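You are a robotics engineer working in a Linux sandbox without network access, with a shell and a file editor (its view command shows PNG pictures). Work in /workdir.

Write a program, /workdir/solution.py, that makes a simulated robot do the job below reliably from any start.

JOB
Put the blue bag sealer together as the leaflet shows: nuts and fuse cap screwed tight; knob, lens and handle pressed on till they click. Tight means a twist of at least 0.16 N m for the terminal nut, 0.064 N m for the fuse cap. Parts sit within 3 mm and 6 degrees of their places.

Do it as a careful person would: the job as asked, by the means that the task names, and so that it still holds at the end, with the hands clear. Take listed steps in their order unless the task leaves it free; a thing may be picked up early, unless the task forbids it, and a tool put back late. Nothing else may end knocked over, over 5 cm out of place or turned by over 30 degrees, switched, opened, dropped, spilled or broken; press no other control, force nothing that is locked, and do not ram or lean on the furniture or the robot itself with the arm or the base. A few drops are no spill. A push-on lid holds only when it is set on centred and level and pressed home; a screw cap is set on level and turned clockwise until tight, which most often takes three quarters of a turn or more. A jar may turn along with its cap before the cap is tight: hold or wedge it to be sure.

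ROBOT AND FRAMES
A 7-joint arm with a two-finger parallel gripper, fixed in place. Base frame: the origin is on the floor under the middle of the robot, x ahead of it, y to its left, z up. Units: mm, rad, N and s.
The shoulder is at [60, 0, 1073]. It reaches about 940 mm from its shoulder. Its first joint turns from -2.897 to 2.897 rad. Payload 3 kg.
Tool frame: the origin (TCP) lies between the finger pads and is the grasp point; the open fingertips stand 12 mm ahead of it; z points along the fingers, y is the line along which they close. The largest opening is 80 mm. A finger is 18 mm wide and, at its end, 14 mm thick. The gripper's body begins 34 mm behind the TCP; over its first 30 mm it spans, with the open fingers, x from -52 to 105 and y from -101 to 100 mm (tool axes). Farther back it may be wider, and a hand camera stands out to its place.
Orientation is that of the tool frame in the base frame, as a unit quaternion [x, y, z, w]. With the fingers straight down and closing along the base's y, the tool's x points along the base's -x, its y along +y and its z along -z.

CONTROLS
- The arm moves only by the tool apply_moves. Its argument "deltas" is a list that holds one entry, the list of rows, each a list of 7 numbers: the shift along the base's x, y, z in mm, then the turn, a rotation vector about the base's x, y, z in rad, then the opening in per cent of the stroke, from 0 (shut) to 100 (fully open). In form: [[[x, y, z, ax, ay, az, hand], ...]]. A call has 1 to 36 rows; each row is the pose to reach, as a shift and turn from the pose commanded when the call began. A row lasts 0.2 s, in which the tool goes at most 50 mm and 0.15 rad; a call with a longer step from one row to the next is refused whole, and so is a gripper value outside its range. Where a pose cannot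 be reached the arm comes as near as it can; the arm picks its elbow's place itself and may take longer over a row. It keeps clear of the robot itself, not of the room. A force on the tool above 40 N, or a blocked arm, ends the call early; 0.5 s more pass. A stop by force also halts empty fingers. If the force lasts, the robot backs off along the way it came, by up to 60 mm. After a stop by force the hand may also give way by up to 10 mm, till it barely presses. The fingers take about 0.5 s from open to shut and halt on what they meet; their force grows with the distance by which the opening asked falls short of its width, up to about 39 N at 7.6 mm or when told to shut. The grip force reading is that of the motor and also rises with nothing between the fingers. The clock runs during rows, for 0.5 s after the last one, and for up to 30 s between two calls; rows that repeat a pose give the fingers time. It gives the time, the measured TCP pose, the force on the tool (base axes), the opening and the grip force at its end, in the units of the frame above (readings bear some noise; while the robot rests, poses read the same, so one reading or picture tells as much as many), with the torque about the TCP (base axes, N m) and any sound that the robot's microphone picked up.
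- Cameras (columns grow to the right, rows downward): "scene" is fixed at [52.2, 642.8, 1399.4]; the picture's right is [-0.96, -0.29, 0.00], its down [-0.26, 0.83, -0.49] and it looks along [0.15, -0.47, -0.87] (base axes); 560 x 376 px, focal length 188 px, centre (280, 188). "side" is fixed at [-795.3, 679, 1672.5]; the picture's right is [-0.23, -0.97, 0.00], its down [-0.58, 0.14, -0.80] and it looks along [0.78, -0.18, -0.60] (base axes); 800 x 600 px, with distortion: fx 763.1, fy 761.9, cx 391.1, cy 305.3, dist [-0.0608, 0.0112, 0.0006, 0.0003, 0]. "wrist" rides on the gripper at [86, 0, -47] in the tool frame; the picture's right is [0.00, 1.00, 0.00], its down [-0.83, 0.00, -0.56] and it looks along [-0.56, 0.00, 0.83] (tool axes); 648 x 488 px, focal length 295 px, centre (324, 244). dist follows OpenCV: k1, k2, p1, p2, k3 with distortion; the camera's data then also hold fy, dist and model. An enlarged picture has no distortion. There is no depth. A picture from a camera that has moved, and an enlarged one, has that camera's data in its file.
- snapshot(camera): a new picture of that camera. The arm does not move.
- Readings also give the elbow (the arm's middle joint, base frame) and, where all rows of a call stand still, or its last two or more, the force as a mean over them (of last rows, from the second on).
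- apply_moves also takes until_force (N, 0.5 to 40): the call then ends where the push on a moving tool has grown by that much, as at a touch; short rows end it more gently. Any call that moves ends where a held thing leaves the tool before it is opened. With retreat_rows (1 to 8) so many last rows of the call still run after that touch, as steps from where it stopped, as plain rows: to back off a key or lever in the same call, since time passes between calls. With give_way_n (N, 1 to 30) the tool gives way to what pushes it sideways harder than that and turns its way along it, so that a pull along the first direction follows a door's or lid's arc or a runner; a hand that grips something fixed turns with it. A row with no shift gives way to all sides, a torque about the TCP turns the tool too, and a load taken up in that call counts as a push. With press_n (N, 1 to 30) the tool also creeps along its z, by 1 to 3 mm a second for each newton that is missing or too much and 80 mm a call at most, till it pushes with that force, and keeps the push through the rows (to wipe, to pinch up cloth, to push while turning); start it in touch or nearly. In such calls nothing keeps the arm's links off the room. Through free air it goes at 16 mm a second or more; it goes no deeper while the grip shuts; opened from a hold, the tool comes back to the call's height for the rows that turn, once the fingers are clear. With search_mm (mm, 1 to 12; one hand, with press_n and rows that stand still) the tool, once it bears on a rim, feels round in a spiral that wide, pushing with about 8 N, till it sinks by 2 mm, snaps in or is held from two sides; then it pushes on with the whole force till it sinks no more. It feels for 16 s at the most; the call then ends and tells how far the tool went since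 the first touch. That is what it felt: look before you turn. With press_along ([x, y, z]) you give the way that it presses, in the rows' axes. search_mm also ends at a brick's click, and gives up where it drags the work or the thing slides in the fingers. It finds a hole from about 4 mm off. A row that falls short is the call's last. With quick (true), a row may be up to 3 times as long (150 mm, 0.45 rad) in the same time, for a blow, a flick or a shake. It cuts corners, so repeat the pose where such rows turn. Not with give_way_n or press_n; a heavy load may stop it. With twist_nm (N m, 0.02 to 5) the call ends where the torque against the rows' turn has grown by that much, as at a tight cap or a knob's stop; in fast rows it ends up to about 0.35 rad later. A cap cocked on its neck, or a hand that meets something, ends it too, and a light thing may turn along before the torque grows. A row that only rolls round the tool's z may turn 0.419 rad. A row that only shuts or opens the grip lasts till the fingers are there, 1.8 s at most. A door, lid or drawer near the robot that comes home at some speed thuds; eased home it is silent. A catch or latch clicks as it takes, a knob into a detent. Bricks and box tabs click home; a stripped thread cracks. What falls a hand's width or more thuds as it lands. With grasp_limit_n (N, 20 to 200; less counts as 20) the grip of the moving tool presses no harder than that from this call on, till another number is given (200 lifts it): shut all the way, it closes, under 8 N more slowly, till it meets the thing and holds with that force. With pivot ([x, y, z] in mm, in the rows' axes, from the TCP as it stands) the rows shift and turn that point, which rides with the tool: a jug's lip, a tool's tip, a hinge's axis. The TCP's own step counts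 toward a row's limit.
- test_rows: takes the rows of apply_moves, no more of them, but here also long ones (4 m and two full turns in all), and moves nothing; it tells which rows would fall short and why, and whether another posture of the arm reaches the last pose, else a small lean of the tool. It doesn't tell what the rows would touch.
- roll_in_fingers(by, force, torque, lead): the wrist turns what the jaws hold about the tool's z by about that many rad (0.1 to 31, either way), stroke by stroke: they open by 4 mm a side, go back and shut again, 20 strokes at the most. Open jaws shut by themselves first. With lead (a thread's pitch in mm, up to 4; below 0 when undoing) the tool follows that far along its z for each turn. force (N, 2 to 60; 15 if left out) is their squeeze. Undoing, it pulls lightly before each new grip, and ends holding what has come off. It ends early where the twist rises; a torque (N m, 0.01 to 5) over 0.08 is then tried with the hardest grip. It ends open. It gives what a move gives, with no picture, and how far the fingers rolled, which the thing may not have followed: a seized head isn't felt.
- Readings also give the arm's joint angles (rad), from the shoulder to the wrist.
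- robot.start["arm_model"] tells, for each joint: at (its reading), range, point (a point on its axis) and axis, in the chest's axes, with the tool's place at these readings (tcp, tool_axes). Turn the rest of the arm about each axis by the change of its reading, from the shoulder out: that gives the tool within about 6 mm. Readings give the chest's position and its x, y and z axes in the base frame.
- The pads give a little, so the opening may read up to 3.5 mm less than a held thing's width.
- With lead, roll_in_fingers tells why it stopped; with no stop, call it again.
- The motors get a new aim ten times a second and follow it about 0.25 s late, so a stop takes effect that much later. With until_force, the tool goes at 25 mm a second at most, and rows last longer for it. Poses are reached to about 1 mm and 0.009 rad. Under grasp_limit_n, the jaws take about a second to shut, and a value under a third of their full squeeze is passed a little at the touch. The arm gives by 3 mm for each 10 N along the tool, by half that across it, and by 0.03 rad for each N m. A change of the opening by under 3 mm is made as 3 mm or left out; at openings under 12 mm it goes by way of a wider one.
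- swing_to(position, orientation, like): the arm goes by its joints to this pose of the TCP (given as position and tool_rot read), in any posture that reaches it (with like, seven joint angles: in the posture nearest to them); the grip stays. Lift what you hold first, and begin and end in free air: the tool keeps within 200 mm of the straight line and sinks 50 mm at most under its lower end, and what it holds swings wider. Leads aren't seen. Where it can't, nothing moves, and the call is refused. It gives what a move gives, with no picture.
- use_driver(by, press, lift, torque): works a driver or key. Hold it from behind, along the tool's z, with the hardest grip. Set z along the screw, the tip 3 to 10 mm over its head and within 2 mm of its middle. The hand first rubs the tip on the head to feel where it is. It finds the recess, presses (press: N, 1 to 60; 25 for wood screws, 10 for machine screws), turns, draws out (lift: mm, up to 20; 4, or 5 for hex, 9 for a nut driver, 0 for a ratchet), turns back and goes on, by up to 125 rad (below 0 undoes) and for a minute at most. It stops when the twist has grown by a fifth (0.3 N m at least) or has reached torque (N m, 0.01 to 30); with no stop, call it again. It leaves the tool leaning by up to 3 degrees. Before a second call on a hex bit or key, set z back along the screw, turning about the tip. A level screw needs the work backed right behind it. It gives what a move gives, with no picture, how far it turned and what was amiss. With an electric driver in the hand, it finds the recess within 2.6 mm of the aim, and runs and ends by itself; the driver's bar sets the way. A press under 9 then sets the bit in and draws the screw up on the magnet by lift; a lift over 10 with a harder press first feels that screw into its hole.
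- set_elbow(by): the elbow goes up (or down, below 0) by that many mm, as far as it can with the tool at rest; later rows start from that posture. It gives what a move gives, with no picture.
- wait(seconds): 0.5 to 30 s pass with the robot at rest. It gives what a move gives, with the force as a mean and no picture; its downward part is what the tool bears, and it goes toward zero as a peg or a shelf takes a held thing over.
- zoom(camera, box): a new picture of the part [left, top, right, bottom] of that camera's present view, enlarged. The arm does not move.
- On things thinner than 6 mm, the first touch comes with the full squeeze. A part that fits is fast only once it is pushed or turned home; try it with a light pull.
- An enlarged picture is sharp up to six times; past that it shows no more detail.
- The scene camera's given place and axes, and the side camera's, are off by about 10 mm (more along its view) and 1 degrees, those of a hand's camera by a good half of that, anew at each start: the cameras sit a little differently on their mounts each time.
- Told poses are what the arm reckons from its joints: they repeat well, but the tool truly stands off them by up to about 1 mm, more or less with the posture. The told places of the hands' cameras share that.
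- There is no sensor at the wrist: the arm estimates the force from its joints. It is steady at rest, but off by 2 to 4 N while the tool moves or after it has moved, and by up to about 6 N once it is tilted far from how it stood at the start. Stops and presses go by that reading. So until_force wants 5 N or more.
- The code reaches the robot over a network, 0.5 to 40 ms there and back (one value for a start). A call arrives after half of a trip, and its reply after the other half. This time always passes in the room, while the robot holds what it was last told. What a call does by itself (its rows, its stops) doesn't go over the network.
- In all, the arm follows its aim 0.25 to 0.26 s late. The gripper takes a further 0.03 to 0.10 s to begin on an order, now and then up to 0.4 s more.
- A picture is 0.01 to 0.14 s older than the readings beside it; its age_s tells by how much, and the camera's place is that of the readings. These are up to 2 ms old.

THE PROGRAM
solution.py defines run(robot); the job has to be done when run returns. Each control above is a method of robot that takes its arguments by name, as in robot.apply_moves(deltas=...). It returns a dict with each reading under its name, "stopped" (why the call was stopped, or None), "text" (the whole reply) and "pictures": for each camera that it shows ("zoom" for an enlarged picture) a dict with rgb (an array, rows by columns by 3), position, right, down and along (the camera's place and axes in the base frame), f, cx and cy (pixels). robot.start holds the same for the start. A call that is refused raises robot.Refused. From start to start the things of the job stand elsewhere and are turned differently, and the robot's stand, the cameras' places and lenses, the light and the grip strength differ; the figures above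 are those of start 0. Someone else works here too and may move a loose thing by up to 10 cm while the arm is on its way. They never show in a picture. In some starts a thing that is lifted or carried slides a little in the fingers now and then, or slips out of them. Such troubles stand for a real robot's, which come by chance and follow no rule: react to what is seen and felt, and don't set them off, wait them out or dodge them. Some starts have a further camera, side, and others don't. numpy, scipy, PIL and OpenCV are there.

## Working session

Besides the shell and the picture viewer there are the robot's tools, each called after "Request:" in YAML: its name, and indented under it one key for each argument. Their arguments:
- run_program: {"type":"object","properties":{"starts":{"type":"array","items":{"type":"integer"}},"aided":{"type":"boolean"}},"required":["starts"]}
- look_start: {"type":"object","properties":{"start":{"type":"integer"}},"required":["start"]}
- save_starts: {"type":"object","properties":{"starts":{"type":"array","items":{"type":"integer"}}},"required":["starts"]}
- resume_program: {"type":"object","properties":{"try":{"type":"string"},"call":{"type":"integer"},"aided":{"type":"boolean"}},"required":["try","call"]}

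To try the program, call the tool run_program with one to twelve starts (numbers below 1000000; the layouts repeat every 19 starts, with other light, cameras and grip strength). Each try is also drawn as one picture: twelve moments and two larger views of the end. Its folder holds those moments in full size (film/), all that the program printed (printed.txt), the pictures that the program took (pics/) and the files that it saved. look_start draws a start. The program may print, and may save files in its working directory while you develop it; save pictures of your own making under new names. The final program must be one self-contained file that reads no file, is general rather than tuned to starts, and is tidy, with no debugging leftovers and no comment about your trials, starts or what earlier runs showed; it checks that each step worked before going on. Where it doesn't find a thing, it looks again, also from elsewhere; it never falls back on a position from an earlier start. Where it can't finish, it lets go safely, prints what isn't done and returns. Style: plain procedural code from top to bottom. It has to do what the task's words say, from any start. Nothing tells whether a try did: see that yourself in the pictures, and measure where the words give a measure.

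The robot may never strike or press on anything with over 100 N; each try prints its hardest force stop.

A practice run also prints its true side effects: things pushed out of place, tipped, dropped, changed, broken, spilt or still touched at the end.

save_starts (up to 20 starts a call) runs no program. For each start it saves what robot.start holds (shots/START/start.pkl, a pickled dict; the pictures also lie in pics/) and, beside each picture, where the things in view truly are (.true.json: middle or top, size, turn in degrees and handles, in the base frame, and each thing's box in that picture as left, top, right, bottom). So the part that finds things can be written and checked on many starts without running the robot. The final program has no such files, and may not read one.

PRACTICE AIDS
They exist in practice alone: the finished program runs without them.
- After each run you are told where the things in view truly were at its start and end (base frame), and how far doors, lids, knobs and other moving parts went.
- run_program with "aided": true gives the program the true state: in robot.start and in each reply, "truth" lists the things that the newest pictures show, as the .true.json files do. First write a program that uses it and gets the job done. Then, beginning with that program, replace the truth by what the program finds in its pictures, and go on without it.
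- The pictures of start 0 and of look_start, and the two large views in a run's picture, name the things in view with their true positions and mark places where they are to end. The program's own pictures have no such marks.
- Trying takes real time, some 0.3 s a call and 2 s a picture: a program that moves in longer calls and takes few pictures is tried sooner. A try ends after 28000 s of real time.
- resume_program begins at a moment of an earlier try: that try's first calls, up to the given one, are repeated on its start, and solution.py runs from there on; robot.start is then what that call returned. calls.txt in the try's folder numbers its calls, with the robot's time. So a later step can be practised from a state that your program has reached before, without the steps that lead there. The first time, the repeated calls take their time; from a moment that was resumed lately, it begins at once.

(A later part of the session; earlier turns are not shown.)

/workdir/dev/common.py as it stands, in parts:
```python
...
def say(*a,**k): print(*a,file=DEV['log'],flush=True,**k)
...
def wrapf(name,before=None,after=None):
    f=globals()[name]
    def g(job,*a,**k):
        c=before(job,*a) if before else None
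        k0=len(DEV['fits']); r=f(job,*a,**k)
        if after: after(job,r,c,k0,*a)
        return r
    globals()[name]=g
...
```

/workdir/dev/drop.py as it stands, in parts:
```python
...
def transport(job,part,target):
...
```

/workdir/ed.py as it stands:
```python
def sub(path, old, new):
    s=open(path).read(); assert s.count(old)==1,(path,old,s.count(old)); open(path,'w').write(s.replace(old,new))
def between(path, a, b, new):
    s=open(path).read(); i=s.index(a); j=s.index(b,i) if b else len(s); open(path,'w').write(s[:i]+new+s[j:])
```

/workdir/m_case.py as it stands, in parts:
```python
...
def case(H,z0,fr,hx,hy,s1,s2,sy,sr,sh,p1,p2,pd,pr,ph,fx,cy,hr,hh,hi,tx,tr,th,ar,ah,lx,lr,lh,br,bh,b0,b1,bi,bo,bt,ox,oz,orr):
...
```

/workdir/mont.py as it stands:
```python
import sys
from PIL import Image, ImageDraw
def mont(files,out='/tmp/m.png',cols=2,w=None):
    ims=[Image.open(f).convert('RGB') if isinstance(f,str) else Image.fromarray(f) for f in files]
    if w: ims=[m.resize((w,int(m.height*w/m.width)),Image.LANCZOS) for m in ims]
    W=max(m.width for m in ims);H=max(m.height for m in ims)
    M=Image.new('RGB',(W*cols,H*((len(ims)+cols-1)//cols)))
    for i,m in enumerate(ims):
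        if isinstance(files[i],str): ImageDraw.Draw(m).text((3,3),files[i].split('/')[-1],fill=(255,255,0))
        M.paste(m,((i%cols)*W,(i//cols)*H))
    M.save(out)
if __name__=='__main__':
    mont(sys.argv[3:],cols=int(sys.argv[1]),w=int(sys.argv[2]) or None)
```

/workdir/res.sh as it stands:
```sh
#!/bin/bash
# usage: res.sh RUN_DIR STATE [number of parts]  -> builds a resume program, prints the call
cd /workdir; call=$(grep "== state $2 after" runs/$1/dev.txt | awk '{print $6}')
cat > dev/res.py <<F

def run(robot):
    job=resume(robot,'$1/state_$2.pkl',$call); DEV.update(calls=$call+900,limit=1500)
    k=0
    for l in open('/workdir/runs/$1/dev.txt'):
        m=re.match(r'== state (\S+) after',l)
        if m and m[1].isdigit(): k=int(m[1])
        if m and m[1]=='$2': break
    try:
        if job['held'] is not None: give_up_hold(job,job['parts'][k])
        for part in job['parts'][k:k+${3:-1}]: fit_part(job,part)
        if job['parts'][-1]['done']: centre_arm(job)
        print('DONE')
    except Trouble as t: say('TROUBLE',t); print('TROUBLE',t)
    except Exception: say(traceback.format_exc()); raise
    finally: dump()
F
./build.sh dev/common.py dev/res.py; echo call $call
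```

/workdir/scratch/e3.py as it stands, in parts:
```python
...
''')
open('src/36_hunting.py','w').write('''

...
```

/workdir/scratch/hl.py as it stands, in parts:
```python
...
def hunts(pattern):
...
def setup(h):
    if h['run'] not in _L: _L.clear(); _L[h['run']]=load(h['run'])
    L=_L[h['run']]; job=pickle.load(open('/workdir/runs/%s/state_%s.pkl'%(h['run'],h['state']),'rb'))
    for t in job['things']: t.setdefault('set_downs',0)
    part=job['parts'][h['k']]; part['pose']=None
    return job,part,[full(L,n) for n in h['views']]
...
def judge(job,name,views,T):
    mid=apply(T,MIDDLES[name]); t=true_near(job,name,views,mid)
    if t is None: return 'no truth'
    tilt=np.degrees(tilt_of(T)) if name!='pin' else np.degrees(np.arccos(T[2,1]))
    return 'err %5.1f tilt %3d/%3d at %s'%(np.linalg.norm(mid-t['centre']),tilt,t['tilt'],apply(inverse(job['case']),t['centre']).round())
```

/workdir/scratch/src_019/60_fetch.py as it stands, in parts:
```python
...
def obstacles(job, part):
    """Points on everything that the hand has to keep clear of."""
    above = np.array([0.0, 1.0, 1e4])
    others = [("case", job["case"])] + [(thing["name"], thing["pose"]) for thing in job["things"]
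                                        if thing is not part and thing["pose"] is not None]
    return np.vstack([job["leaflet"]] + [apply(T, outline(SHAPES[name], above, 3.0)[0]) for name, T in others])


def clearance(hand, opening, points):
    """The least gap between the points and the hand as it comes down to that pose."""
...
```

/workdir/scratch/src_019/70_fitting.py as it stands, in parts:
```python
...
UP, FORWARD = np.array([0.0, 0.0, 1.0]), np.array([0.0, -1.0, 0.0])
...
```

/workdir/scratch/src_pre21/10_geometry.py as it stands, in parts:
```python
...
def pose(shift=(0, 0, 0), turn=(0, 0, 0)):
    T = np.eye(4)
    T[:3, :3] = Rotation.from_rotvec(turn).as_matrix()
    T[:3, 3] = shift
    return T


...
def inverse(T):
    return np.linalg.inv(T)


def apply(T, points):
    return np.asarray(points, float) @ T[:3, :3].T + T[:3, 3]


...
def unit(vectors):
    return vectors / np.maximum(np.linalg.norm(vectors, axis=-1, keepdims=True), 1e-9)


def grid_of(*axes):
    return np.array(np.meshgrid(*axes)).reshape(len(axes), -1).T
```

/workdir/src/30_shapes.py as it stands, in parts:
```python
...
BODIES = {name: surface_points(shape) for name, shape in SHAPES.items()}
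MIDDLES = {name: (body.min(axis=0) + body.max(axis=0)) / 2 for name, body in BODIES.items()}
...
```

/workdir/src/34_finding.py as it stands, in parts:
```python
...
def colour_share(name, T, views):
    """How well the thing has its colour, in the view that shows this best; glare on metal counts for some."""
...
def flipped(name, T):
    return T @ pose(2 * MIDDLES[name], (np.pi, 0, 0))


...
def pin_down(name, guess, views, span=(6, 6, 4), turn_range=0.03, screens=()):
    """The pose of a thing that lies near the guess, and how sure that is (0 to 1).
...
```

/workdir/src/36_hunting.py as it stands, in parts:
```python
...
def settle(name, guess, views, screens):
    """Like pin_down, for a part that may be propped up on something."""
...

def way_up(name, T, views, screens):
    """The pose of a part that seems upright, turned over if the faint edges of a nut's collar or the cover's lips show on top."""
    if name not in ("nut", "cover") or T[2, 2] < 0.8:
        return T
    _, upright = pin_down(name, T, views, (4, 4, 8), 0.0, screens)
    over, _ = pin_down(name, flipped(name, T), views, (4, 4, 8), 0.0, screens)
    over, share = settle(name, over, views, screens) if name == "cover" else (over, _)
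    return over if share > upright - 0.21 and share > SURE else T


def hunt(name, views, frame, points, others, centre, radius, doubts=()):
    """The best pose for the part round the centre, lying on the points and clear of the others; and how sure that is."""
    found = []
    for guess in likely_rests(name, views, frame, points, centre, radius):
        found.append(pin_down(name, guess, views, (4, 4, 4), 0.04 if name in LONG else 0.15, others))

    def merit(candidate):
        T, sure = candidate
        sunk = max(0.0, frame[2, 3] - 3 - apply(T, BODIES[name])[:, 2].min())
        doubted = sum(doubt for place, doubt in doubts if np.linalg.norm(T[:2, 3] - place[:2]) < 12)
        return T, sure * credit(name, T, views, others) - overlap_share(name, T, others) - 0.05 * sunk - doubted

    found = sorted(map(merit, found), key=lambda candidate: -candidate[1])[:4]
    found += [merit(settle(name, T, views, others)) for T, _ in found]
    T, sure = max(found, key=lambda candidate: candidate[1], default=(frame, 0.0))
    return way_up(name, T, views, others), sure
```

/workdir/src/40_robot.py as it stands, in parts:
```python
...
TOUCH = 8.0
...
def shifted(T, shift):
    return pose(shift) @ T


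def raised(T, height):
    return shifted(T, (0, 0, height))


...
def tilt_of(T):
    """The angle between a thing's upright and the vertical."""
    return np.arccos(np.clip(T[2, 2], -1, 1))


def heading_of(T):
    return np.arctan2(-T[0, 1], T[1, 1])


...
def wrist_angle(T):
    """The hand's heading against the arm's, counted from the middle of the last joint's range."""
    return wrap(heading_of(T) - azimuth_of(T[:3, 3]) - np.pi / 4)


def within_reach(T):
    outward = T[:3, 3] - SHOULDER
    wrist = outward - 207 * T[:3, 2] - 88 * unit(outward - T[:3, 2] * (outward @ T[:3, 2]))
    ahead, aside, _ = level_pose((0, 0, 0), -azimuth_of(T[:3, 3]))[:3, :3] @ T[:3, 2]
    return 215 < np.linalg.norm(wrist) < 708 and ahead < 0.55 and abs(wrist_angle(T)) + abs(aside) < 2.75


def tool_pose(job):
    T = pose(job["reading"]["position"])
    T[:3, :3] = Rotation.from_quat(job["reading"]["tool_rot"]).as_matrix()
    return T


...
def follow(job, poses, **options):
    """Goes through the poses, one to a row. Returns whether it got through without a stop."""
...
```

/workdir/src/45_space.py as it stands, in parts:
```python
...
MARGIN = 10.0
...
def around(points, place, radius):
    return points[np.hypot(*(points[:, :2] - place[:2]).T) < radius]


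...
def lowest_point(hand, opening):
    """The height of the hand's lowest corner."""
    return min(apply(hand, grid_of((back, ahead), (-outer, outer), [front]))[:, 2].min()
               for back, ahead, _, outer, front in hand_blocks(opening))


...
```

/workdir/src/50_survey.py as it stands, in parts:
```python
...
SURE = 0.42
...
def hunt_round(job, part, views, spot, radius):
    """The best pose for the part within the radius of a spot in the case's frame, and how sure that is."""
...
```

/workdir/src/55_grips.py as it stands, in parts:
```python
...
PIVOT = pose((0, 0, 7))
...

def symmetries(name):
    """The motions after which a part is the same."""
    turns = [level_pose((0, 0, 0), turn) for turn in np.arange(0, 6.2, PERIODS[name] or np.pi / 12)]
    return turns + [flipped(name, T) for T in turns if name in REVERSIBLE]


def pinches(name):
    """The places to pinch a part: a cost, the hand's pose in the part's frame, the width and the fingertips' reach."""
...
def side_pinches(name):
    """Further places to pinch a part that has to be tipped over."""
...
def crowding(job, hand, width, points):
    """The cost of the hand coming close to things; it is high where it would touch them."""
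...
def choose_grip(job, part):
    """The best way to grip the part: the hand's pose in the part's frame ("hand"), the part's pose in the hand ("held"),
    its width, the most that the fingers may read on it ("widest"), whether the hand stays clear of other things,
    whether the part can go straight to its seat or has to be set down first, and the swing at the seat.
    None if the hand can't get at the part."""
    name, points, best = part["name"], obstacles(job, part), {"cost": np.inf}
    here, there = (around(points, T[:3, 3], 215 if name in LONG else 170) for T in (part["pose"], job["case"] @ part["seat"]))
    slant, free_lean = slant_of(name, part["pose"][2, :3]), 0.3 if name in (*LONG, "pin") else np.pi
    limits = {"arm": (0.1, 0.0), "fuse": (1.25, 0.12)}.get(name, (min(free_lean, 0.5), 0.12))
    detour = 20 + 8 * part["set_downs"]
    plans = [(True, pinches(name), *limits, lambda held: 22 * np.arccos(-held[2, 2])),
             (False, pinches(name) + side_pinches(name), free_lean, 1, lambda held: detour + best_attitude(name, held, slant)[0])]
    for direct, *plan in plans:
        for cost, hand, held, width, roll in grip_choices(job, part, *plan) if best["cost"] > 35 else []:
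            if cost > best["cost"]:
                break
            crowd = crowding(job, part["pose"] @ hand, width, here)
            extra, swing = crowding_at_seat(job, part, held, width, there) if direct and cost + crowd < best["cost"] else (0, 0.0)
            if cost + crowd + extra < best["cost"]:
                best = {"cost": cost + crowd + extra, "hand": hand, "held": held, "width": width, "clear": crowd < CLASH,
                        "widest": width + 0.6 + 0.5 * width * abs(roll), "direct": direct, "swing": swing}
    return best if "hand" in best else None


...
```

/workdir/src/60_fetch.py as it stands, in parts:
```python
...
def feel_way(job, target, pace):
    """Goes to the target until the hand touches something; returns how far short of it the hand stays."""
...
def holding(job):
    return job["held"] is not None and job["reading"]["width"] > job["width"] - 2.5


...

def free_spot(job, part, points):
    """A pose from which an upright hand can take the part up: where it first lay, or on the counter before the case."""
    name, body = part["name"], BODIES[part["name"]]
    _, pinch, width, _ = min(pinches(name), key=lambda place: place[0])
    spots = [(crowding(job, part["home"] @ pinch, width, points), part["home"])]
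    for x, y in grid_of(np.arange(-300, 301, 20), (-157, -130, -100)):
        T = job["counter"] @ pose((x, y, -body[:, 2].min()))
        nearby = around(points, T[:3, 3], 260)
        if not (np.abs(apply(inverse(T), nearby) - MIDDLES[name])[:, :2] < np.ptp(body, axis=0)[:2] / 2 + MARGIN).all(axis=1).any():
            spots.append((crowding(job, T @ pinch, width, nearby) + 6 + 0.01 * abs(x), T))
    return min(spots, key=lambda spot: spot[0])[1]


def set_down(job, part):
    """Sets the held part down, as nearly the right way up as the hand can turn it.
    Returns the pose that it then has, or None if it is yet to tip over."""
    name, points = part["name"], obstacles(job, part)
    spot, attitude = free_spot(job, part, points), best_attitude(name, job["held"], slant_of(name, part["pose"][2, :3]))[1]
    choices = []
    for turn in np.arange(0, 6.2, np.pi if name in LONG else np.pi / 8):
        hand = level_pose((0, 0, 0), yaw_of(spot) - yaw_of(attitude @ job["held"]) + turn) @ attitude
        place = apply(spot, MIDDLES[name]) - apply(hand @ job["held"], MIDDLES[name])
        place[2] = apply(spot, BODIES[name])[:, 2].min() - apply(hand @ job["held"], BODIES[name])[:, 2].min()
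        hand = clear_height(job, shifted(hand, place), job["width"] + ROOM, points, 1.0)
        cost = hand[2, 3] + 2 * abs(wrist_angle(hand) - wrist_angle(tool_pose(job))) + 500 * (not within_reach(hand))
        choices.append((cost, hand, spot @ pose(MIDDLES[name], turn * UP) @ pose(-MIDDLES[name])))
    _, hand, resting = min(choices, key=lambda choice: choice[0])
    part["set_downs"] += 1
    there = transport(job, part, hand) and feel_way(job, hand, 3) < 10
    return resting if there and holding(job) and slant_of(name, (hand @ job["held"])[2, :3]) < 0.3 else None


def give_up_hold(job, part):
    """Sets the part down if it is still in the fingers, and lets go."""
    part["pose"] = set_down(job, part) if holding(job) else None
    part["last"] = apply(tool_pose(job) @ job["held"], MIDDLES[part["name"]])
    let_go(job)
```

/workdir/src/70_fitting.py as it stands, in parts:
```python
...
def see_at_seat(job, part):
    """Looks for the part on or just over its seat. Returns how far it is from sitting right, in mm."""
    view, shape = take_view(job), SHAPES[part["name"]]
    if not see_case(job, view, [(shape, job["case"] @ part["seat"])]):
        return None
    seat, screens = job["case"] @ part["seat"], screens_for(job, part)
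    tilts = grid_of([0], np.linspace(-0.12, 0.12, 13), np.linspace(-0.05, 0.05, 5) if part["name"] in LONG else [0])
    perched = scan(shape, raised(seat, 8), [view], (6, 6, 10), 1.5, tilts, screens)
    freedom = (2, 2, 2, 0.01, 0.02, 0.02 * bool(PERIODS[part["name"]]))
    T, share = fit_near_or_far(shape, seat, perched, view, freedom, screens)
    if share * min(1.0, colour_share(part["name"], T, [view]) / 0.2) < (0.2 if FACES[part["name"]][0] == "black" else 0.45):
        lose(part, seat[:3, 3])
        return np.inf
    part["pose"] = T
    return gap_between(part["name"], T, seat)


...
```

```bash
cd /workdir && cat > scratch/t_cov.py <<'E'
exec(open('/workdir/scratch/hl.py').read())
def way_up(name,T,views,screens):
    _,up=pin_down(name,T,views,(4,4,8),0.0,screens)
    o,s=pin_down(name,flipped(name,T),views,(4,4,8),0.0,screens)
    o2,s2=settle(name,o,views,screens)
    o3,s3=settle(name,flipped(name,T),views,screens)
    print('     found tilt %d: same %.2f over %.2f settle %.2f (%s) settle2 %.2f (%s)'%(np.degrees(tilt_of(T)),up,s,s2,judge(job,name,views,o2)[:24],s3,judge(job,name,views,o3)[:24])); return T
import show
for pat in ('035_*','028_*'):
  for h in hunts(pat):
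    if h['name']!='cover' or h['radius']>40: continue
    job,part,views=setup(h); name='cover'; t0=time.time()
    show.way_up=way_up
    T,sure=hunt_round(job,part,views,h['spot'],h['radius'])
    print(h['run'],h['views'][0],'%.2f'%sure,judge(job,name,views,T),'%.0fs'%(time.time()-t0),flush=True)
E
./py scratch/t_cov.py
```

```text
     found tilt 179: same 0.80 over 0.69 settle 0.70 (err   7.2 tilt   0/179 a) settle2 0.70 (err   7.1 tilt   0/179 a)
035_start108 270 0.80 err   0.9 tilt 179/179 at [-233.  -90.   17.] 13s
     found tilt 179: same 0.69 over 0.40 settle 0.40 (err   2.4 tilt   0/180 a) settle2 0.40 (err   2.4 tilt   0/180 a)
035_start108 297 0.69 err   1.0 tilt 179/180 at [-333.  -75.   17.] 11s
     found tilt 161: same 0.63 over 0.65 settle 0.63 (err   7.9 tilt  11/161 a) settle2 0.64 (err   7.6 tilt  13/161 a)
035_start108 323 0.57 err   0.8 tilt 161/161 at [-330.  -39.   21.] 10s
     found tilt 31: same 0.88 over 0.37 settle 0.37 (err   1.1 tilt 147/ 33 a) settle2 0.37 (err   1.1 tilt 147/ 33 a)
028_start106 267 0.88 err   1.1 tilt  31/ 33 at [-4.  6. 76.] 12s
     found tilt 179: same 0.82 over 0.68 settle 0.68 (err   7.4 tilt   0/179 a) settle2 0.68 (err   7.4 tilt   0/179 a)
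028_start107 281 0.82 err   0.8 tilt 179/179 at [-234.  -82.   18.] 11s
     found tilt 179: same 0.82 over 0.74 settle 0.74 (err   7.2 tilt   0/179 a) settle2 0.74 (err   7.2 tilt   0/179 a)
028_start108 270 0.82 err   1.1 tilt 179/179 at [-233.  -90.   17.] 11s
     found tilt 97: same 0.83 over 0.81 settle 0.81 (err   1.9 tilt  81/ 91 a) settle2 0.81 (err   1.9 tilt  81/ 91 a)
028_start111 286 0.84 err   1.7 tilt  97/ 91 at [-143. -118.   21.] 11s
     found tilt 90: same 0.77 over 0.67 settle 0.67 (err   0.9 tilt  89/ 91 a) settle2 0.67 (err   0.9 tilt  89/ 91 a)
028_start111 310 0.77 err   0.9 tilt  90/ 91 at [-150. -117.   21.] 12s
     found tilt 179: same 0.83 over 0.67 settle 0.68 (err   8.3 tilt   0/179 a) settle2 0.68 (err   8.3 tilt   0/179 a)
028_start111 337 0.83 err   0.8 tilt 179/179 at [-306. -110.   17.] 11s
```

```bash
cd /workdir && cat > /tmp/e.py <<'E'
from ed import *
between('src/36_hunting.py','def way_up(','def hunt(name','''def way_up(name, T, views, screens):
    """The pose of a part that seems upright, turned over if the faint edges of a nut's collar or the cover's lips show on top."""
    if name not in ("nut", "cover") or T[2, 2] < 0.8:
        return T
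    (_, upright), (over, share) = (pin_down(name, guess, views, (4, 4, 8), 0.0, screens) for guess in (T, flipped(name, T)))
    return over if share > upright - 0.21 and share > SURE else T


''')
sub('src/70_fitting.py','''    if share * min(1.0, colour_share(part["name"], T, [view]) / 0.2) <''','''    if part["name"] == "cover":
        over, over_share = pin_down("cover", flipped("cover", raised(seat, 8)), [view], (4, 4, 0), 0.03, screens)
        T, share = (over, over_share) if over_share > max(0.55, share - 0.15) else (T, share)
    if share * min(1.0, colour_share(part["name"], T, [view]) / 0.2) <''')
sub('src/55_grips.py','''    for direct, *plan in plans:''','''    if upside_down(part):
        ends = [place for place in side_pinches(name) if abs(place[1][0, 3]) > 70]
        plans = [(False, ends, 1.0, 0.0, lambda held: 36 + 30 * np.arccos(unit(apply(held, MIDDLES[name]))[2]))]
    for direct, *plan in plans:''')
sub('src/55_grips.py','''def symmetries(name):''','''def upside_down(part):
    """Whether it is the cover on its back, from where the hand alone can't turn it far enough."""
    return part["name"] == "cover" and part["pose"][2, 2] < -0.7


def symmetries(name):''')
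between('src/60_fetch.py','def free_spot(','def set_down(','''def free_spots(job, part, points):
    """Poses from which an upright hand can take the part up, the best first: where it first lay, or before the case."""
    name, body = part["name"], BODIES[part["name"]]
    _, pinch, width, _ = min(pinches(name), key=lambda place: place[0])
    spots = [(crowding(job, part["home"] @ pinch, width, points), part["home"])]
    for x, y in grid_of(np.arange(-300, 301, 20), (-157, -130, -100)):
        T = job["counter"] @ pose((x, y, -body[:, 2].min()))
        nearby = around(points, T[:3, 3], 260)
        if not (np.abs(apply(inverse(T), nearby) - MIDDLES[name])[:, :2] < np.ptp(body, axis=0)[:2] / 2 + MARGIN).all(axis=1).any():
            spots.append((crowding(job, T @ pinch, width, nearby) + 6 + 0.01 * abs(x), T))
    return [T for _, T in sorted(spots, key=lambda spot: spot[0])]


def vault(held, spot):
    """The hand's poses that swing a cover, held upside down by one end, from standing on its other end down on to the spot.
    The hand comes upright on the way, so the cover turns between the pads; its foot is drawn along a little."""
    pinch = apply(inverse(held), PIVOT[:3, 3])
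    foot = np.array([-95 * np.sign(pinch[0]), 0, 0])
    covers = [spot @ pose(foot * (1.1 - 0.25 * share), (0, np.sign(foot[0]) * (np.pi / 2 - 1.5 * share), 0)) @ pose(-foot)
              for share in np.linspace(0, 1, 35)]
    first = covers[0] @ inverse(held)
    hands = [first @ pose(turn=(0, share * np.arctan2(-first[2, 0], -first[2, 2]), 0)) for share in np.linspace(0, 1, 35)]
    return [shifted(hand, apply(cover, pinch) - apply(hand, PIVOT[:3, 3])) for hand, cover in zip(hands, covers)]


def turn_over(job, part):
    """Lays the cover, which is held upside down by one end, down the right way up."""
    points = obstacles(job, part)
    for spot in free_spots(job, part, points):
        for hands in (vault(job["held"], spot @ pose(turn=turn * UP)) for turn in (0, np.pi)):
            if all(within_reach(hand) and clearance(hand, job["width"], points) > 1 for hand in hands[::4]):
                if transport(job, part, hands[0]) and feel_way(job, raised(hands[0], -15), 3) < 25:
                    sunk = (tool_pose(job) - hands[0])[2, 3] * (1 - np.linspace(0, 1, len(hands)) ** 2)
                    follow(job, [raised(*pair) for pair in zip(hands, sunk)], until_force=2 * TOUCH)
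                    job["held"] = inverse(tool_pose(job)) @ spot
                return
    set_down(job, part)


''')
sub('src/60_fetch.py','free_spot(job, part, points), best','free_spots(job, part, points)[0], best')
sub('src/60_fetch.py','''    part["pose"] = set_down(job, part) if holding(job) else None
''','''    part["pose"] = (turn_over if upside_down(part) else set_down)(job, part) if holding(job) else None
''')
E
./py /tmp/e.py; ./build.sh; cat scratch/t_grip.py | head -30
cat > scratch/t_vault.py <<'E'
exec(open('/workdir/scratch/hl.py').read())
for pat in ('035_*','028_*'):
  for h in hunts(pat):
    if h['name']!='cover' or h['radius']>40: continue
    job,part,views=setup(h); name='cover'; t0=time.time()
    T,sure=hunt_round(job,part,views,h['spot'],h['radius']); part['pose']=T
    if not upside_down(part): continue
    for t in job['things']: t.setdefault('jammed',False)
    g=choose_grip(job,part); hand=T@g['hand']; C=inverse(job['case'])
    print(h['run'],h['views'][0],'cost %.0f'%g['cost'],g['hand'][:3,3],'pitch %.2f'%np.arcsin(hand[2,0]),'head %.2f'%heading_of(C@hand),'low %.1f'%(lowest_point(hand,38)-apply(T,BODIES[name])[:,2].min()),'pinch',apply(inverse(g['held']),PIVOT[:3,3]))
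    pts=obstacles(job,part)
    for spot in free_spots(job,part,pts)[:3]:
        for turn in (0,np.pi):
            hs=vault(g['held'],spot@pose(turn=turn*UP))
            print('   spot',apply(C,spot[:3,3]),'start',apply(C,hs[0][:3,3]),(C@hs[0])[:3,2].round(2).tolist(),'end',apply(C,hs[-1][:3,3]),(C@hs[-1])[:3,2].round(2).tolist(),[int(within_reach(x)) for x in hs[::4]],min(clearance(x,28,pts) for x in hs[::4]).round(1),'wrist %.2f'%wrist_angle(hs[0]))
E
./py scratch/t_vault.py
```

```text
import sys,pickle,time,glob
exec(''.join(open(f).read() for f in sorted(glob.glob('/workdir/src/*.py'))))
np.set_printoptions(suppress=True,precision=1,linewidth=200)
def state(run,k):
    j=pickle.load(open('/workdir/runs/%s/state_%d.pkl'%(run,k),'rb')); j['bumps']=[]
    for t in j['things']: t.setdefault('last',None); t.setdefault('set_downs',0)
    return j
def tell(j,p,tag=''):
    t=time.time()
    try: r=choose_grip(j,p)
    except Trouble as e: r=None
    if r is None: print(p['name'],tag,'NONE'); return
    s=''
    if not r['direct']:
        c,a=best_attitude(p['name'],r['held'],slant_of(p['name'],p['pose'][2,:3])); s='att %.2f %.2f slant %.2f'%(np.arctan2(a[2,0],-a[0,0]),np.arctan2(-a[2,1],-a[2,2]),slant_of(p['name'],(a@r['held'])[2,:3]))
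    print(p['name'],tag,grip_text(j,p,r),s,'%.1fs'%(time.time()-t))
def grip_text(j,p,r):
    h=p['pose']@r['hand']; o=min(80,r['width']+ROOM)
    return '%s %s cost %.0f lean/roll %.2f %.2f pitch %.2f head %.2f swing %.1f gap %.1f low %.1f'%(r['hand'][:3,3],'direct' if r['direct'] else '!! REGRASP',r['cost'],np.arctan2(r['held'][0,2],-r['held'][2,2]),(r['widest']-r['width']-.6)*2/r['width'],np.arcsin(h[2,0]),wrap(heading_of(h)-yaw_of(j['case'])),r['swing'],clearance(h,o,obstacles(j,p),r['width']-4),lowest_point(h,o)-j['case'][2,3])
if __name__=='__main__':
  run=sys.argv[1]
  for k in range(13):
    j=state(run,k); p=j['parts'][k]; tell(j,p)
    if len(sys.argv)>2:
      for rest,_ in RESTS[p['name']][1:]:
        for spot,yaw in (((-200,-150),0.3),((250,-100),1.2)):
          heights=height_map(apply(inverse(j['case']),obstacles(j,p)),3)
          p['pose']=righted(p['name'],j['case']@resting_poses(p['name'],rest,yaw,np.array([spot],float),heights)[0]); tell(j,p,'  rest %s'%(np.round(rest,1)))
035_start108 270 cost 86 [-80.6  -0.   -4. ] pitch -0.07 head 2.70 low 2.4 pinch [-80.  -0.   3.]
   spot [-330.7  -57.9   11.9] start [-230.5  -66.9  187.4] [0.99, -0.09, -0.08] end [-423.9  -49.2   34.3] [-0.0, -0.0, -1.0] [1, 1, 1, 1, 1, 1, 1, 1, 1] 16.8 wrist 0.21
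   spot [-330.7  -57.9   11.9] start [-430.7  -48.3  187.5] [-0.99, 0.09, -0.08] end [-237.5  -66.6   34.2] [-0.0, -0.0, -1.0] [0, 0, 0, 0, 0, 0, 0, 0, 0] 16.8 wrist 3.10
035_start108 297 cost 70 [-84.   -0.   -2.8] pitch 0.60 head 3.05 low -2.3 pinch [-80.  -0.   3.]
   spot [-330.7  -57.9   11.9] start [-229.3  -67.   190.8] [0.82, -0.08, -0.57] end [-423.9  -49.2   34.3] [-0.0, -0.0, -1.0] [0, 0, 0, 0, 0, 0, 0, 0, 0] 16.5 wrist -2.93
   spot [-330.7  -57.9   11.9] start [-431.9  -48.2  190.9] [-0.82, 0.08, -0.57] end [-237.5  -66.6   34.2] [-0.0, -0.0, -1.0] [0, 1, 1, 1, 1, 1, 1, 1, 1] 16.5 wrist -0.05
035_start108 323 cost 80 [-82.1  -0.   -3.7] pitch 0.28 head 3.05 low -6.6 pinch [-80.  -0.   3.]
   spot [-330.7  -57.9   11.9] start [-230.3  -67.   188.9] [0.95, -0.09, -0.29] end [-423.9  -49.2   34.3] [-0.0, -0.0, -1.0] [0, 0, 0, 0, 0, 0, 0, 0, 0] 16.6 wrist -2.94
   spot [-330.7  -57.9   11.9] start [-431.   -48.3  188.9] [-0.95, 0.09, -0.29] end [-237.5  -66.6   34.2] [-0.0, -0.0, -1.0] [0, 0, 0, 1, 1, 1, 1, 1, 1] 16.7 wrist -0.05
028_start107 281 cost 153 [82.  -0.  -3.7] pitch 0.30 head 2.96 low -0.7 pinch [-80.  -0.   3.]
   spot [-343.3  -76.3   12.1] start [-242.4  -74.9  189.1] [0.96, 0.01, -0.29] end [-436.9  -77.5   34.5] [-0.0, -0.0, -1.0] [0, 0, 0, 0, 0, 0, 0, 0, 0] 17.0 wrist -2.86
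   spot [-343.3  -76.3   12.1] start [-444.   -77.4  189.1] [-0.96, -0.01, -0.29] end [-249.7  -75.2   34.4] [-0.0, -0.0, -1.0] [0, 0, 1, 1, 1, 1, 1, 1, 1] 17.0 wrist 0.05
   spot [  78.5 -156.     0.3] start [ 179.3 -156.7  177.2] [0.96, -0.01, -0.29] end [ -15.1 -155.3   22.6] [-0.0, -0.0, -1.0] [0, 0, 0, 0, 0, 0, 0, 0, 1] -2.8 wrist -2.17
   spot [  78.5 -156.     0.3] start [ -22.3 -155.   177.3] [-0.96, 0.01, -0.29] end [ 172.1 -156.8   22.6] [-0.0, -0.0, -1.0] [1, 1, 1, 1, 1, 1, 1, 1, 1] 10.3 wrist 0.56
   spot [  98.5 -156.2    0.2] start [ 199.3 -156.8  177.2] [0.96, -0.01, -0.29] end [   4.9 -155.4   22.6] [-0.0, -0.0, -1.0] [0, 0, 0, 0, 0, 0, 0, 1, 1] -1.3 wrist -2.13
   spot [  98.5 -156.2    0.2] start [  -2.3 -155.2  177.3] [-0.96, 0.01, -0.29] end [ 192.1 -156.9   22.6] [-0.0, -0.0, -1.0] [1, 1, 1, 1, 1, 1, 1, 1, 1] 11.8 wrist 0.60
028_start108 270 cost 86 [-80.6  -0.   -4. ] pitch -0.07 head 2.70 low 2.5 pinch [-80.  -0.   3.]
   spot [-330.7  -57.9   11.9] start [-230.5  -66.9  187.4] [0.99, -0.09, -0.08] end [-423.9  -49.2   34.3] [-0.0, -0.0, -1.0] [1, 1, 1, 1, 1, 1, 1, 1, 1] 16.8 wrist 0.21
   spot [-330.7  -57.9   11.9] start [-430.7  -48.3  187.5] [-0.99, 0.09, -0.08] end [-237.5  -66.6   34.2] [-0.0, -0.0, -1.0] [0, 0, 0, 0, 0, 0, 0, 0, 0] 16.8 wrist 3.10
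028_start111 337 cost 78 [82.  -0.  -3.7] pitch 0.30 head 3.12 low -0.6 pinch [-80.  -0.   3.]
   spot [-369.6  -71.4   11. ] start [-269.3  -80.8  188.1] [0.95, -0.09, -0.28] end [-462.8  -62.7   33.3] [0.0, 0.0, -1.0] [0, 0, 0, 0, 0, 0, 0, 0, 0] 17.1 wrist -2.95
   spot [-369.6  -71.4   11. ] start [-470.   -62.1  188. ] [-0.95, 0.09, -0.29] end [-276.4  -80.1   33.5] [0.0, 0.0, -1.0] [0, 0, 0, 1, 1, 1, 1, 1, 1] 17.2 wrist -0.02
   spot [-119.9  -99.1   -0.7] start [-19.2 -99.  176.3] [0.96, 0.0, -0.29] end [-213.5  -99.2   21.6] [0.0, 0.0, -1.0] [0, 0, 0, 0, 0, 0, 0, 0, 0] 11.4 wrist -2.48
   spot [-119.9  -99.1   -0.7] start [-220.8  -99.2  176.2] [-0.96, -0.0, -0.29] end [-26.3 -99.   21.7] [0.0, 0.0, -1.0] [1, 1, 1, 1, 1, 1, 1, 1, 1] -1.4 wrist 0.34
   spot [-99.9 -99.1  -0.7] start [  0.8 -99.  176.3] [0.96, 0.0, -0.29] end [-193.5  -99.2   21.6] [0.0, 0.0, -1.0] [0, 0, 0, 0, 0, 0, 0, 0, 0] 0.8 wrist -2.45
   spot [-99.9 -99.1  -0.7] start [-200.8  -99.2  176.2] [-0.96, -0.0, -0.29] end [ -6.3 -99.   21.7] [0.0, 0.0, -1.0] [1, 1, 1, 1, 1, 1, 1, 1, 1] 3.1 wrist 0.37
```

```bash
cd /workdir && cat > /tmp/e.py <<'E'
from ed import *
sub('src/55_grips.py','''lambda held: 36 + 30 * np.arccos(unit(apply(held, MIDDLES[name]))[2]))]''','''lambda held: 90 + unit(apply(held, MIDDLES[name])) @ (30, 0, -30))]''')
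sub('src/60_fetch.py','''                return
    set_down(job, part)
''','''                return
    feel_way(job, part["pose"] @ inverse(job["held"]), 3)
''')
sub('src/60_fetch.py','''"""Lays the cover, which is held upside down by one end, down the right way up."""''','''"""Lays the cover, which is held upside down by one end, down the right way up; with no room for that, it goes back."""''')
E
./py /tmp/e.py; ./py scratch/t_vault.py | cut -c1-220; cat >> dev/common.py <<'E'
wrapf('turn_over',None,lambda j,r,c,k,p:say('  !! TURN_OVER at',apply(inverse(j['case']),tool_pose(j)[:3,3]),'hand z',tool_pose(j)[2,:3].round(2).tolist(),'w',j['reading']['width'],j['reading']['stopped']))
E
./res.sh 028_start108 d5 1
```

```text
035_start108 270 cost 63 [-80.1  -0.   -4. ] pitch 0.00 head 2.70 low 3.1 pinch [-80.  -0.   3.]
   spot [-330.7  -57.9   11.9] start [-230.6  -66.9  186.9] [1.0, -0.09, -0.01] end [-423.9  -49.2   34.3] [-0.0, -0.0, -1.0] [1, 1, 1, 1, 1, 1, 1, 1, 1] 16.8 wrist 0.21
   spot [-330.7  -57.9   11.9] start [-430.7  -48.3  186.9] [-1.0, 0.09, -0.01] end [-237.5  -66.6   34.2] [-0.0, -0.0, -1.0] [0, 0, 0, 0, 0, 0, 0, 0, 0] 16.8 wrist 3.10
035_start108 297 cost 61 [80.6 -0.  -4. ] pitch -0.08 head 3.05 low 1.0 pinch [-80.  -0.   3.]
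   spot [-330.7  -57.9   11.9] start [-230.5  -66.9  187.4] [0.99, -0.09, -0.08] end [-423.9  -49.2   34.3] [-0.0, -0.0, -1.0] [1, 1, 1, 1, 1, 1, 1, 1, 1] 16.8 wrist 0.21
   spot [-330.7  -57.9   11.9] start [-430.7  -48.3  187.5] [-0.99, 0.09, -0.08] end [-237.5  -66.6   34.2] [-0.0, -0.0, -1.0] [0, 0, 0, 0, 0, 0, 0, 0, 0] 16.8 wrist 3.10
035_start108 323 cost 61 [81.1 -0.  -3.9] pitch -0.15 head 3.05 low -5.2 pinch [-80.  -0.   3.]
   spot [-330.7  -57.9   11.9] start [-230.5  -66.9  188. ] [0.98, -0.09, -0.16] end [-423.9  -49.2   34.3] [-0.0, -0.0, -1.0] [1, 1, 1, 1, 1, 1, 1, 1, 1] 16.7 wrist 0.21
   spot [-330.7  -57.9   11.9] start [-430.8  -48.3  188. ] [-0.98, 0.09, -0.16] end [-237.5  -66.6   34.2] [-0.0, -0.0, -1.0] [0, 0, 0, 0, 0, 0, 0, 0, 0] 16.7 wrist 3.10
028_start107 281 cost 148 [-83.6  -0.   -3. ] pitch -0.53 head 2.96 low -0.6 pinch [-80.  -0.   3.]
   spot [-343.3  -76.3   12.1] start [-241.7  -74.9  190.7] [0.86, 0.01, -0.51] end [-436.9  -77.5   34.5] [-0.0, -0.0, -1.0] [1, 1, 1, 0, 0, 0, 0, 1, 1] 16.9 wrist 0.28
   spot [-343.3  -76.3   12.1] start [-444.7  -77.4  190.7] [-0.86, -0.01, -0.51] end [-249.7  -75.2   34.4] [-0.0, -0.0, -1.0] [0, 0, 0, 0, 0, 0, 0, 0, 0] 16.9 wrist -3.09
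   spot [  78.5 -156.     0.3] start [ 180.  -156.7  178.8] [0.86, -0.01, -0.51] end [ -15.1 -155.3   22.6] [-0.0, -0.0, -1.0] [1, 1, 1, 1, 1, 1, 1, 1, 1] -2.8 wrist 0.97
   spot [  78.5 -156.     0.3] start [ -23.  -155.   178.9] [-0.86, 0.01, -0.51] end [ 172.1 -156.8   22.6] [-0.0, -0.0, -1.0] [0, 0, 0, 0, 0, 1, 1, 1, 1] 10.4 wrist -2.58
   spot [  98.5 -156.2    0.2] start [ 200.  -156.8  178.8] [0.86, -0.01, -0.51] end [   4.9 -155.4   22.6] [-0.0, -0.0, -1.0] [1, 1, 1, 1, 1, 1, 1, 1, 1] -1.3 wrist 1.01
   spot [  98.5 -156.2    0.2] start [  -3.  -155.2  178.9] [-0.86, 0.01, -0.51] end [ 192.1 -156.9   22.6] [-0.0, -0.0, -1.0] [0, 0, 0, 0, 0, 1, 1, 1, 1] 11.6 wrist -2.54
028_start108 270 cost 63 [-80.1  -0.   -4. ] pitch 0.00 head 2.70 low 3.1 pinch [-80.  -0.   3.]
   spot [-330.7  -57.9   11.9] start [-230.6  -66.9  186.9] [1.0, -0.09, -0.01] end [-423.9  -49.2   34.3] [-0.0, -0.0, -1.0] [1, 1, 1, 1, 1, 1, 1, 1, 1] 16.8 wrist 0.21
   spot [-330.7  -57.9   11.9] start [-430.7  -48.3  187. ] [-1.0, 0.09, -0.01] end [-237.5  -66.6   34.2] [-0.0, -0.0, -1.0] [0, 0, 0, 0, 0, 0, 0, 0, 0] 16.8 wrist 3.10
028_start111 337 cost 58 [-81.7  -0.   -3.8] pitch -0.23 head 3.12 low 1.6 pinch [-80.  -0.   3.]
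   spot [-369.6  -71.4   11. ] start [-269.4  -80.8  187.8] [0.97, -0.09, -0.24] end [-462.8  -62.7   33.3] [0.0, 0.0, -1.0] [0, 0, 0, 0, 0, 0, 0, 0, 0] 17.2 wrist 0.19
   spot [-369.6  -71.4   11. ] start [-470.   -62.1  187.6] [-0.97, 0.09, -0.24] end [-276.4  -80.1   33.5] [0.0, 0.0, -1.0] [0, 0, 0, 0, 0, 0, 0, 0, 0] 17.2 wrist 3.12
   spot [-119.9  -99.1   -0.7] start [-19.3 -99.  176. ] [0.97, 0.0, -0.24] end [-213.5  -99.2   21.6] [0.0, 0.0, -1.0] [1, 1, 1, 1, 1, 1, 1, 1, 1] 11.3 wrist 0.66
   spot [-119.9  -99.1   -0.7] start [-220.7  -99.2  175.9] [-0.97, -0.0, -0.24] end [-26.3 -99.   21.7] [0.0, 0.0, -1.0] [0, 0, 0, 0, 0, 0, 0, 1, 1] -1.3 wrist -2.80
   spot [-99.9 -99.1  -0.7] start [  0.7 -99.  176. ] [0.97, 0.0, -0.24] end [-193.5  -99.2   21.6] [0.0, 0.0, -1.0] [1, 1, 1, 1, 1, 1, 1, 1, 1] 1.0 wrist 0.69
   spot [-99.9 -99.1  -0.7] start [-200.7  -99.2  175.9] [-0.97, -0.0, -0.24] end [ -6.3 -99.   21.7] [0.0, 0.0, -1.0] [0, 0, 0, 0, 0, 0, 0, 1, 1] 3.1 wrist -2.77
call 259
```

Request:
resume_program:
  try: "runs/028_start108"
  call: 259
  aided: true

```text
start 108: the program ran to its end; ended at 1087 s after 116 calls; force stops 0; side effects: none; picture: runs/036_start108/film.png
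truly, at the start (base frame, mm): blue sealer case middle [417.0, 418.0, 757.0], turned -43.0 degrees; insulating bar middle [70.0, 543.0, 718.0], turned -48.0 degrees; heating element middle [102.0, 571.0, 715.0], turned -48.0 degrees; clamp rail middle [167.0, 630.0, 718.0], turned -48.0 degrees; clamp rail middle [197.0, 656.0, 718.0], turned -48.0 degrees; strip cover middle [135.0, 600.0, 719.0], turned -48.0 degrees; ceramic fuse middle [579.0, 50.0, 722.0], turned -50.0 degrees; blue pressure arm middle [347.0, 319.0, 724.0], turned 126.0 degrees; hinge pin middle [674.0, 130.0, 720.0], turned -50.0 degrees; terminal nut middle [494.0, 142.0, 712.0], turned -50.0 degrees; terminal nut middle [513.0, 104.0, 712.0], turned 91.0 degrees; fuse cap middle [562.0, 166.0, 719.0], turned -20.0 degrees; timer knob middle [605.0, 129.0, 714.0], turned -74.0 degrees; lamp lens middle [627.0, 68.0, 713.0], turned -135.0 degrees; arm handle middle [614.0, 213.0, 716.0], turned -50.0 degrees; serving spoon middle [519.0, 663.0, 982.0], turned 86.0 degrees
truly, at the end (base frame, mm): blue sealer case middle [416.0, 417.0, 757.0], turned -43.0 degrees; insulating bar middle [450.0, 401.0, 766.0], turned -43.0 degrees; heating element middle [450.0, 402.0, 771.0], turned -43.0 degrees; clamp rail middle [167.0, 630.0, 718.0], turned -48.0 degrees; clamp rail middle [197.0, 656.0, 718.0], turned -48.0 degrees; strip cover middle [451.0, 402.0, 768.0], turned -43.0 degrees; blue pressure arm middle [347.0, 319.0, 724.0], turned 126.0 degrees; hinge pin middle [674.0, 130.0, 720.0], turned -50.0 degrees; terminal nut middle [531.0, 327.0, 778.0], turned -117.0 degrees; terminal nut middle [370.0, 477.0, 778.0], turned 51.0 degrees; fuse cap middle [562.0, 166.0, 719.0], turned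 -20.0 degrees; timer knob middle [605.0, 129.0, 714.0], turned -74.0 degrees; lamp lens middle [627.0, 68.0, 713.0], turned -135.0 degrees; arm handle middle [614.0, 213.0, 716.0], turned -50.0 degrees; bag sealer leaflet middle [711.0, 394.0, 841.0], turned -43.0 degrees; taped biscuit carton middle [527.0, 684.0, 822.0], turned -43.0 degrees
DONE
```

```bash
cd /workdir && cut -c1-230 runs/036_start108/dev.txt
```

```text
== state 4 after call 262 t 837.3 real 1
## strip cover
  !! LOOK_FOR strip cover
   hunt [264, 266, 268] [-222.1  -37.5    0. ] 70 -> 0.76 [-233.1  -91.    22.9] [ 682 3058   -3] slant 3.13 11.4s
   hunt [270, 272, 274] [-233.1  -91.    18.1] 26 -> 0.80 [-233.   -90.7   22.4] [ 680 3058   -1] slant 3.13 9.7s
  found [-233.   -90.7   22.4] [ 680 3058   -1]
   TRUE strip cover [-233.3  -90.2   17. ] yaw -25 tilt 179 [12. 23.]
   choice [-80.1  -0.   -4. ] !! REGRASP cost 63 lean/roll 3.13 0.00 pitch 0.00 head 2.70 swing 0.0 gap 2.1 low 14.8 0.1s
   look#276 True 0.79 0.79 0.79 [ 0.3 -0.1 -0. ] [0 0 1] at [-233.3  -90.7   22.4] [ 681 3058   -1]
   choice [-80.1  -0.   -4. ] !! REGRASP cost 64 lean/roll 3.13 0.00 pitch 0.00 head 2.70 swing 0.0 gap 2.1 low 14.8 0.1s
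   look#278 True 0.77 0.77 0.70 [-0.4  0.1 -0.6] [ 0 -1  0] at [-233.   -90.8   23. ] [ 681 3058   -2]
  grip True w 27.6 force 33.1 at [-160.6 -124.5   27.2 heading 2.71 wrist -0.06
   held#283 True 0.60 0.61 [ 0.9 -0.1  0.1] [ 0  0 -2] w 27.6
   transport True [-230.1  -67.2  198.8] 3.2s
  #285 apply {'until_force': 8.0} [-230.6  -66.9  179.7] F [-0.1, 0.4, 1.6] w 27.6 | stopped in row 9: touch
  #286 apply {'until_force': 8.0} [-230.5  -67.   179.7] F [-1.1, 0.3, -0.1] w 27.6 | stopped in row 3: touch
  #287 apply {'until_force': 16.0} [-285.1  -60.8  181.6] F [-0.6, 1.1, 0.7] w 27.6 | stopped in row 9: touch
  !! TURN_OVER at [-285.1  -60.8  181.6] hand z [0.96, 0.0, -0.29] w 27.6 stopped in row 9: the force on the tool changed by as much as was asked; the commanded pose now lies on the row's line, as far along as the tool got
  !! LOOK_FOR strip cover
   hunt [292, 294, 296] [-330.7  -57.9    0. ] 70 -> 0.43 [-374.9  -72.3   24.3] [ 1242 -1123 -1332] slant 1.51 8.5s
   hunt [298, 300, 302] [-379.7  -72.2   24.6] 26 -> 0.41 [-384.9  -63.2   32.5] [1343 1203 1116] slant 1.67 6.5s
   hunt [292, 294, 296] [-330.7  -57.9    0. ] 170 -> 0.68 [-167.3  -74.3   24.8] [   18 -2065 -2137] slant 1.53 12.2s
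   hunt [304, 306, 308] [-168.   -69.5   25. ] 26 -> 0.78 [-168.9  -64.7   24.9] [1590  185   14] slant 1.60 7.6s
  found [-168.9  -64.7   24.9] [1590  185   14]
   TRUE strip cover [-168.2  -69.1   24.9] yaw 7 tilt 91 [ 0. 49.]
   choice [-40.   18.2   4.9] !! REGRASP cost 75 lean/roll -0.00 -0.00 pitch -0.11 head -3.02 swing 0.0 gap 8.7 low 33.4 0.3s
   look#310 True 0.95 0.95 0.95 [-0.2  0.  -0.2] [9 2 9] at [-169.2  -64.6   24.9] [1600  180   21]
   choice [-40.   18.2   4.9] !! REGRASP cost 75 lean/roll -0.00 -0.00 pitch -0.10 head -3.02 swing 0.0 gap 8.9 low 32.8 0.3s
   look#312 True 0.91 0.91 0.85 [ 0.7  1.3 -0. ] [-2  0  5] at [-168.4  -64.5   26.2] [1598  176   25]
  grip True w 8.8 force 32.9 at [-206.2  -74.7   48.1 heading -3.01 wrist 0.46
   held#317 True 0.75 0.73 [ 0.1  1.3 -0. ] [  0   1 -18] w 8.8
   transport True [-370.3  -43.6   56. ] 3.2s
  !! SET_DOWN at [-370.7  -42.9   44.7] hand z [0.0, 0.57, -0.82] slant 0.97 low 12.8
  !! LOOK_FOR strip cover
   hunt [324, 326, 328] [-331.1  -57.3    0. ] 70 -> 0.83 [-330.6  -50.3   11.2] [  0   2 -88] slant 0.00 7.3s
   hunt [330, 332, 334] [-330.6  -50.3   16.1] 26 -> 0.85 [-330.8  -50.8   11.8] [  0   2 -89] slant 0.00 5.4s
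  found [-330.8  -50.8   11.8] [  0   2 -89]
   TRUE strip cover [-331.7  -50.6   16.9] yaw -5 tilt 0 [12. 22.]
   choice [30. -0. 14.] !! REGRASP cost 66 lean/roll -0.00 0.32 pitch -0.00 head 3.05 swing 0.0 gap 1.2 low 3.7 3.5s
   look#336 True 0.89 0.89 0.89 [ 0.1 -0.2  0. ] [0 0 0] at [-330.7  -51.    11.8] [  0   2 -89]
   choice [30. -0. 14.] !! REGRASP cost 66 lean/roll -0.00 0.32 pitch -0.00 head 3.05 swing 0.0 gap 1.1 low 3.7 3.5s
   look#338 True 0.90 0.90 0.91 [-0.   0.3  0.3] [0 0 0] at [-330.7  -50.7   12.1] [  0   2 -88]
  grip True w 28.7 force 33.1 at [-301.1  -52.4   26.1 heading 3.05 wrist 0.11
   held#343 True 0.41 0.42 [-0.9 -0.1 -3.9] [ -1 -16   7] w 28.7
   transport True [-300.5  -61.1   43.9] 1.3s
  !! SET_DOWN at [-300.2  -61.    31.5] hand z [0.0, 0.0, -1.0] slant 0.02 low 12.1
   choice [30.  0. 10.] direct cost 2 lean/roll -0.00 0.00 pitch -0.00 head 3.05 swing 0.0 gap 3.8 low 9.7 0.1s
   look#350 True 0.89 0.89 0.89 [ 1.4 -0.8  0. ] [ 0  0 25] at [-329.4  -58.9   11.9] [ -2   0 -68]
   choice [30.  0. 10.] direct cost 2 lean/roll -0.00 0.00 pitch -0.00 head 3.07 swing 0.0 gap 3.6 low 9.7 0.1s
   look#352 True 0.89 0.89 0.90 [0.  0.  0.1] [0 0 0] at [-329.4  -58.8   12. ] [ -2   0 -68]
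  grip True w 27.6 force 33.5 at [-299.5  -61.    22.2 heading 3.08 wrist 0.14
   held#357 True 0.73 0.74 [-0.2  0.2 -0.1] [ 0 -6 -6] w 27.6
   transport True [ 64.9  11.7 102.1] 6.0s
   held#360 True 0.74 0.74 [ 0.   0.  -0.2] [ 0 -2  0] w 27.6
   case#360 True 0.79 0.79 [0.6 0.3 0.1] [0 0 1]
   held#362 True 0.73 0.73 [-0.   0.   0.2] [0 2 0] w 27.6
   case#362 True 0.76 0.76 [-0.   0.2 -0.2] [0 0 0]
   held#364 True 0.70 0.70 [ 0. -0.  0.] [0 0 0] w 27.6
   case#364 True 0.76 0.76 [-0.2 -0.2  0. ] [0 0 0]
   held#366 True 0.71 0.71 [-0.   0.1  0.1] [ 0  2 -1] w 27.6
   case#366 True 0.79 0.79 [ 0.2  0.  -0.1] [0 0 0]
   held#368 True 0.73 0.73 [ 0.  -0.1 -0.2] [ 0 -2  1] w 27.6
   case#368 True 0.77 0.77 [-0.   0.1  0.2] [0 0 0]
   held#370 True 0.72 0.72 [-0.  -0.  -0.1] [ 0 -4  0] w 27.6
  set_on True [-0.4 -0.4  2. ]
   case#375 True 0.73 0.73 [-0.6 -0.4  0.1] [ 0  0 -1]
   seat#375 0.9 0.73 0.73 0.84 0.88 0.43 [ 0.7  0.3 -0.2] [ 4 -2 -1]
  INSPECT cover True 0.73 0.73 0.84 0.88 0.43 [ 0.7  0.3 -0.2] [ 4 -2 -1]
   TRUE strip cover [35.7 12.8 65.6] yaw 0 tilt 0 [61. 71.]
```

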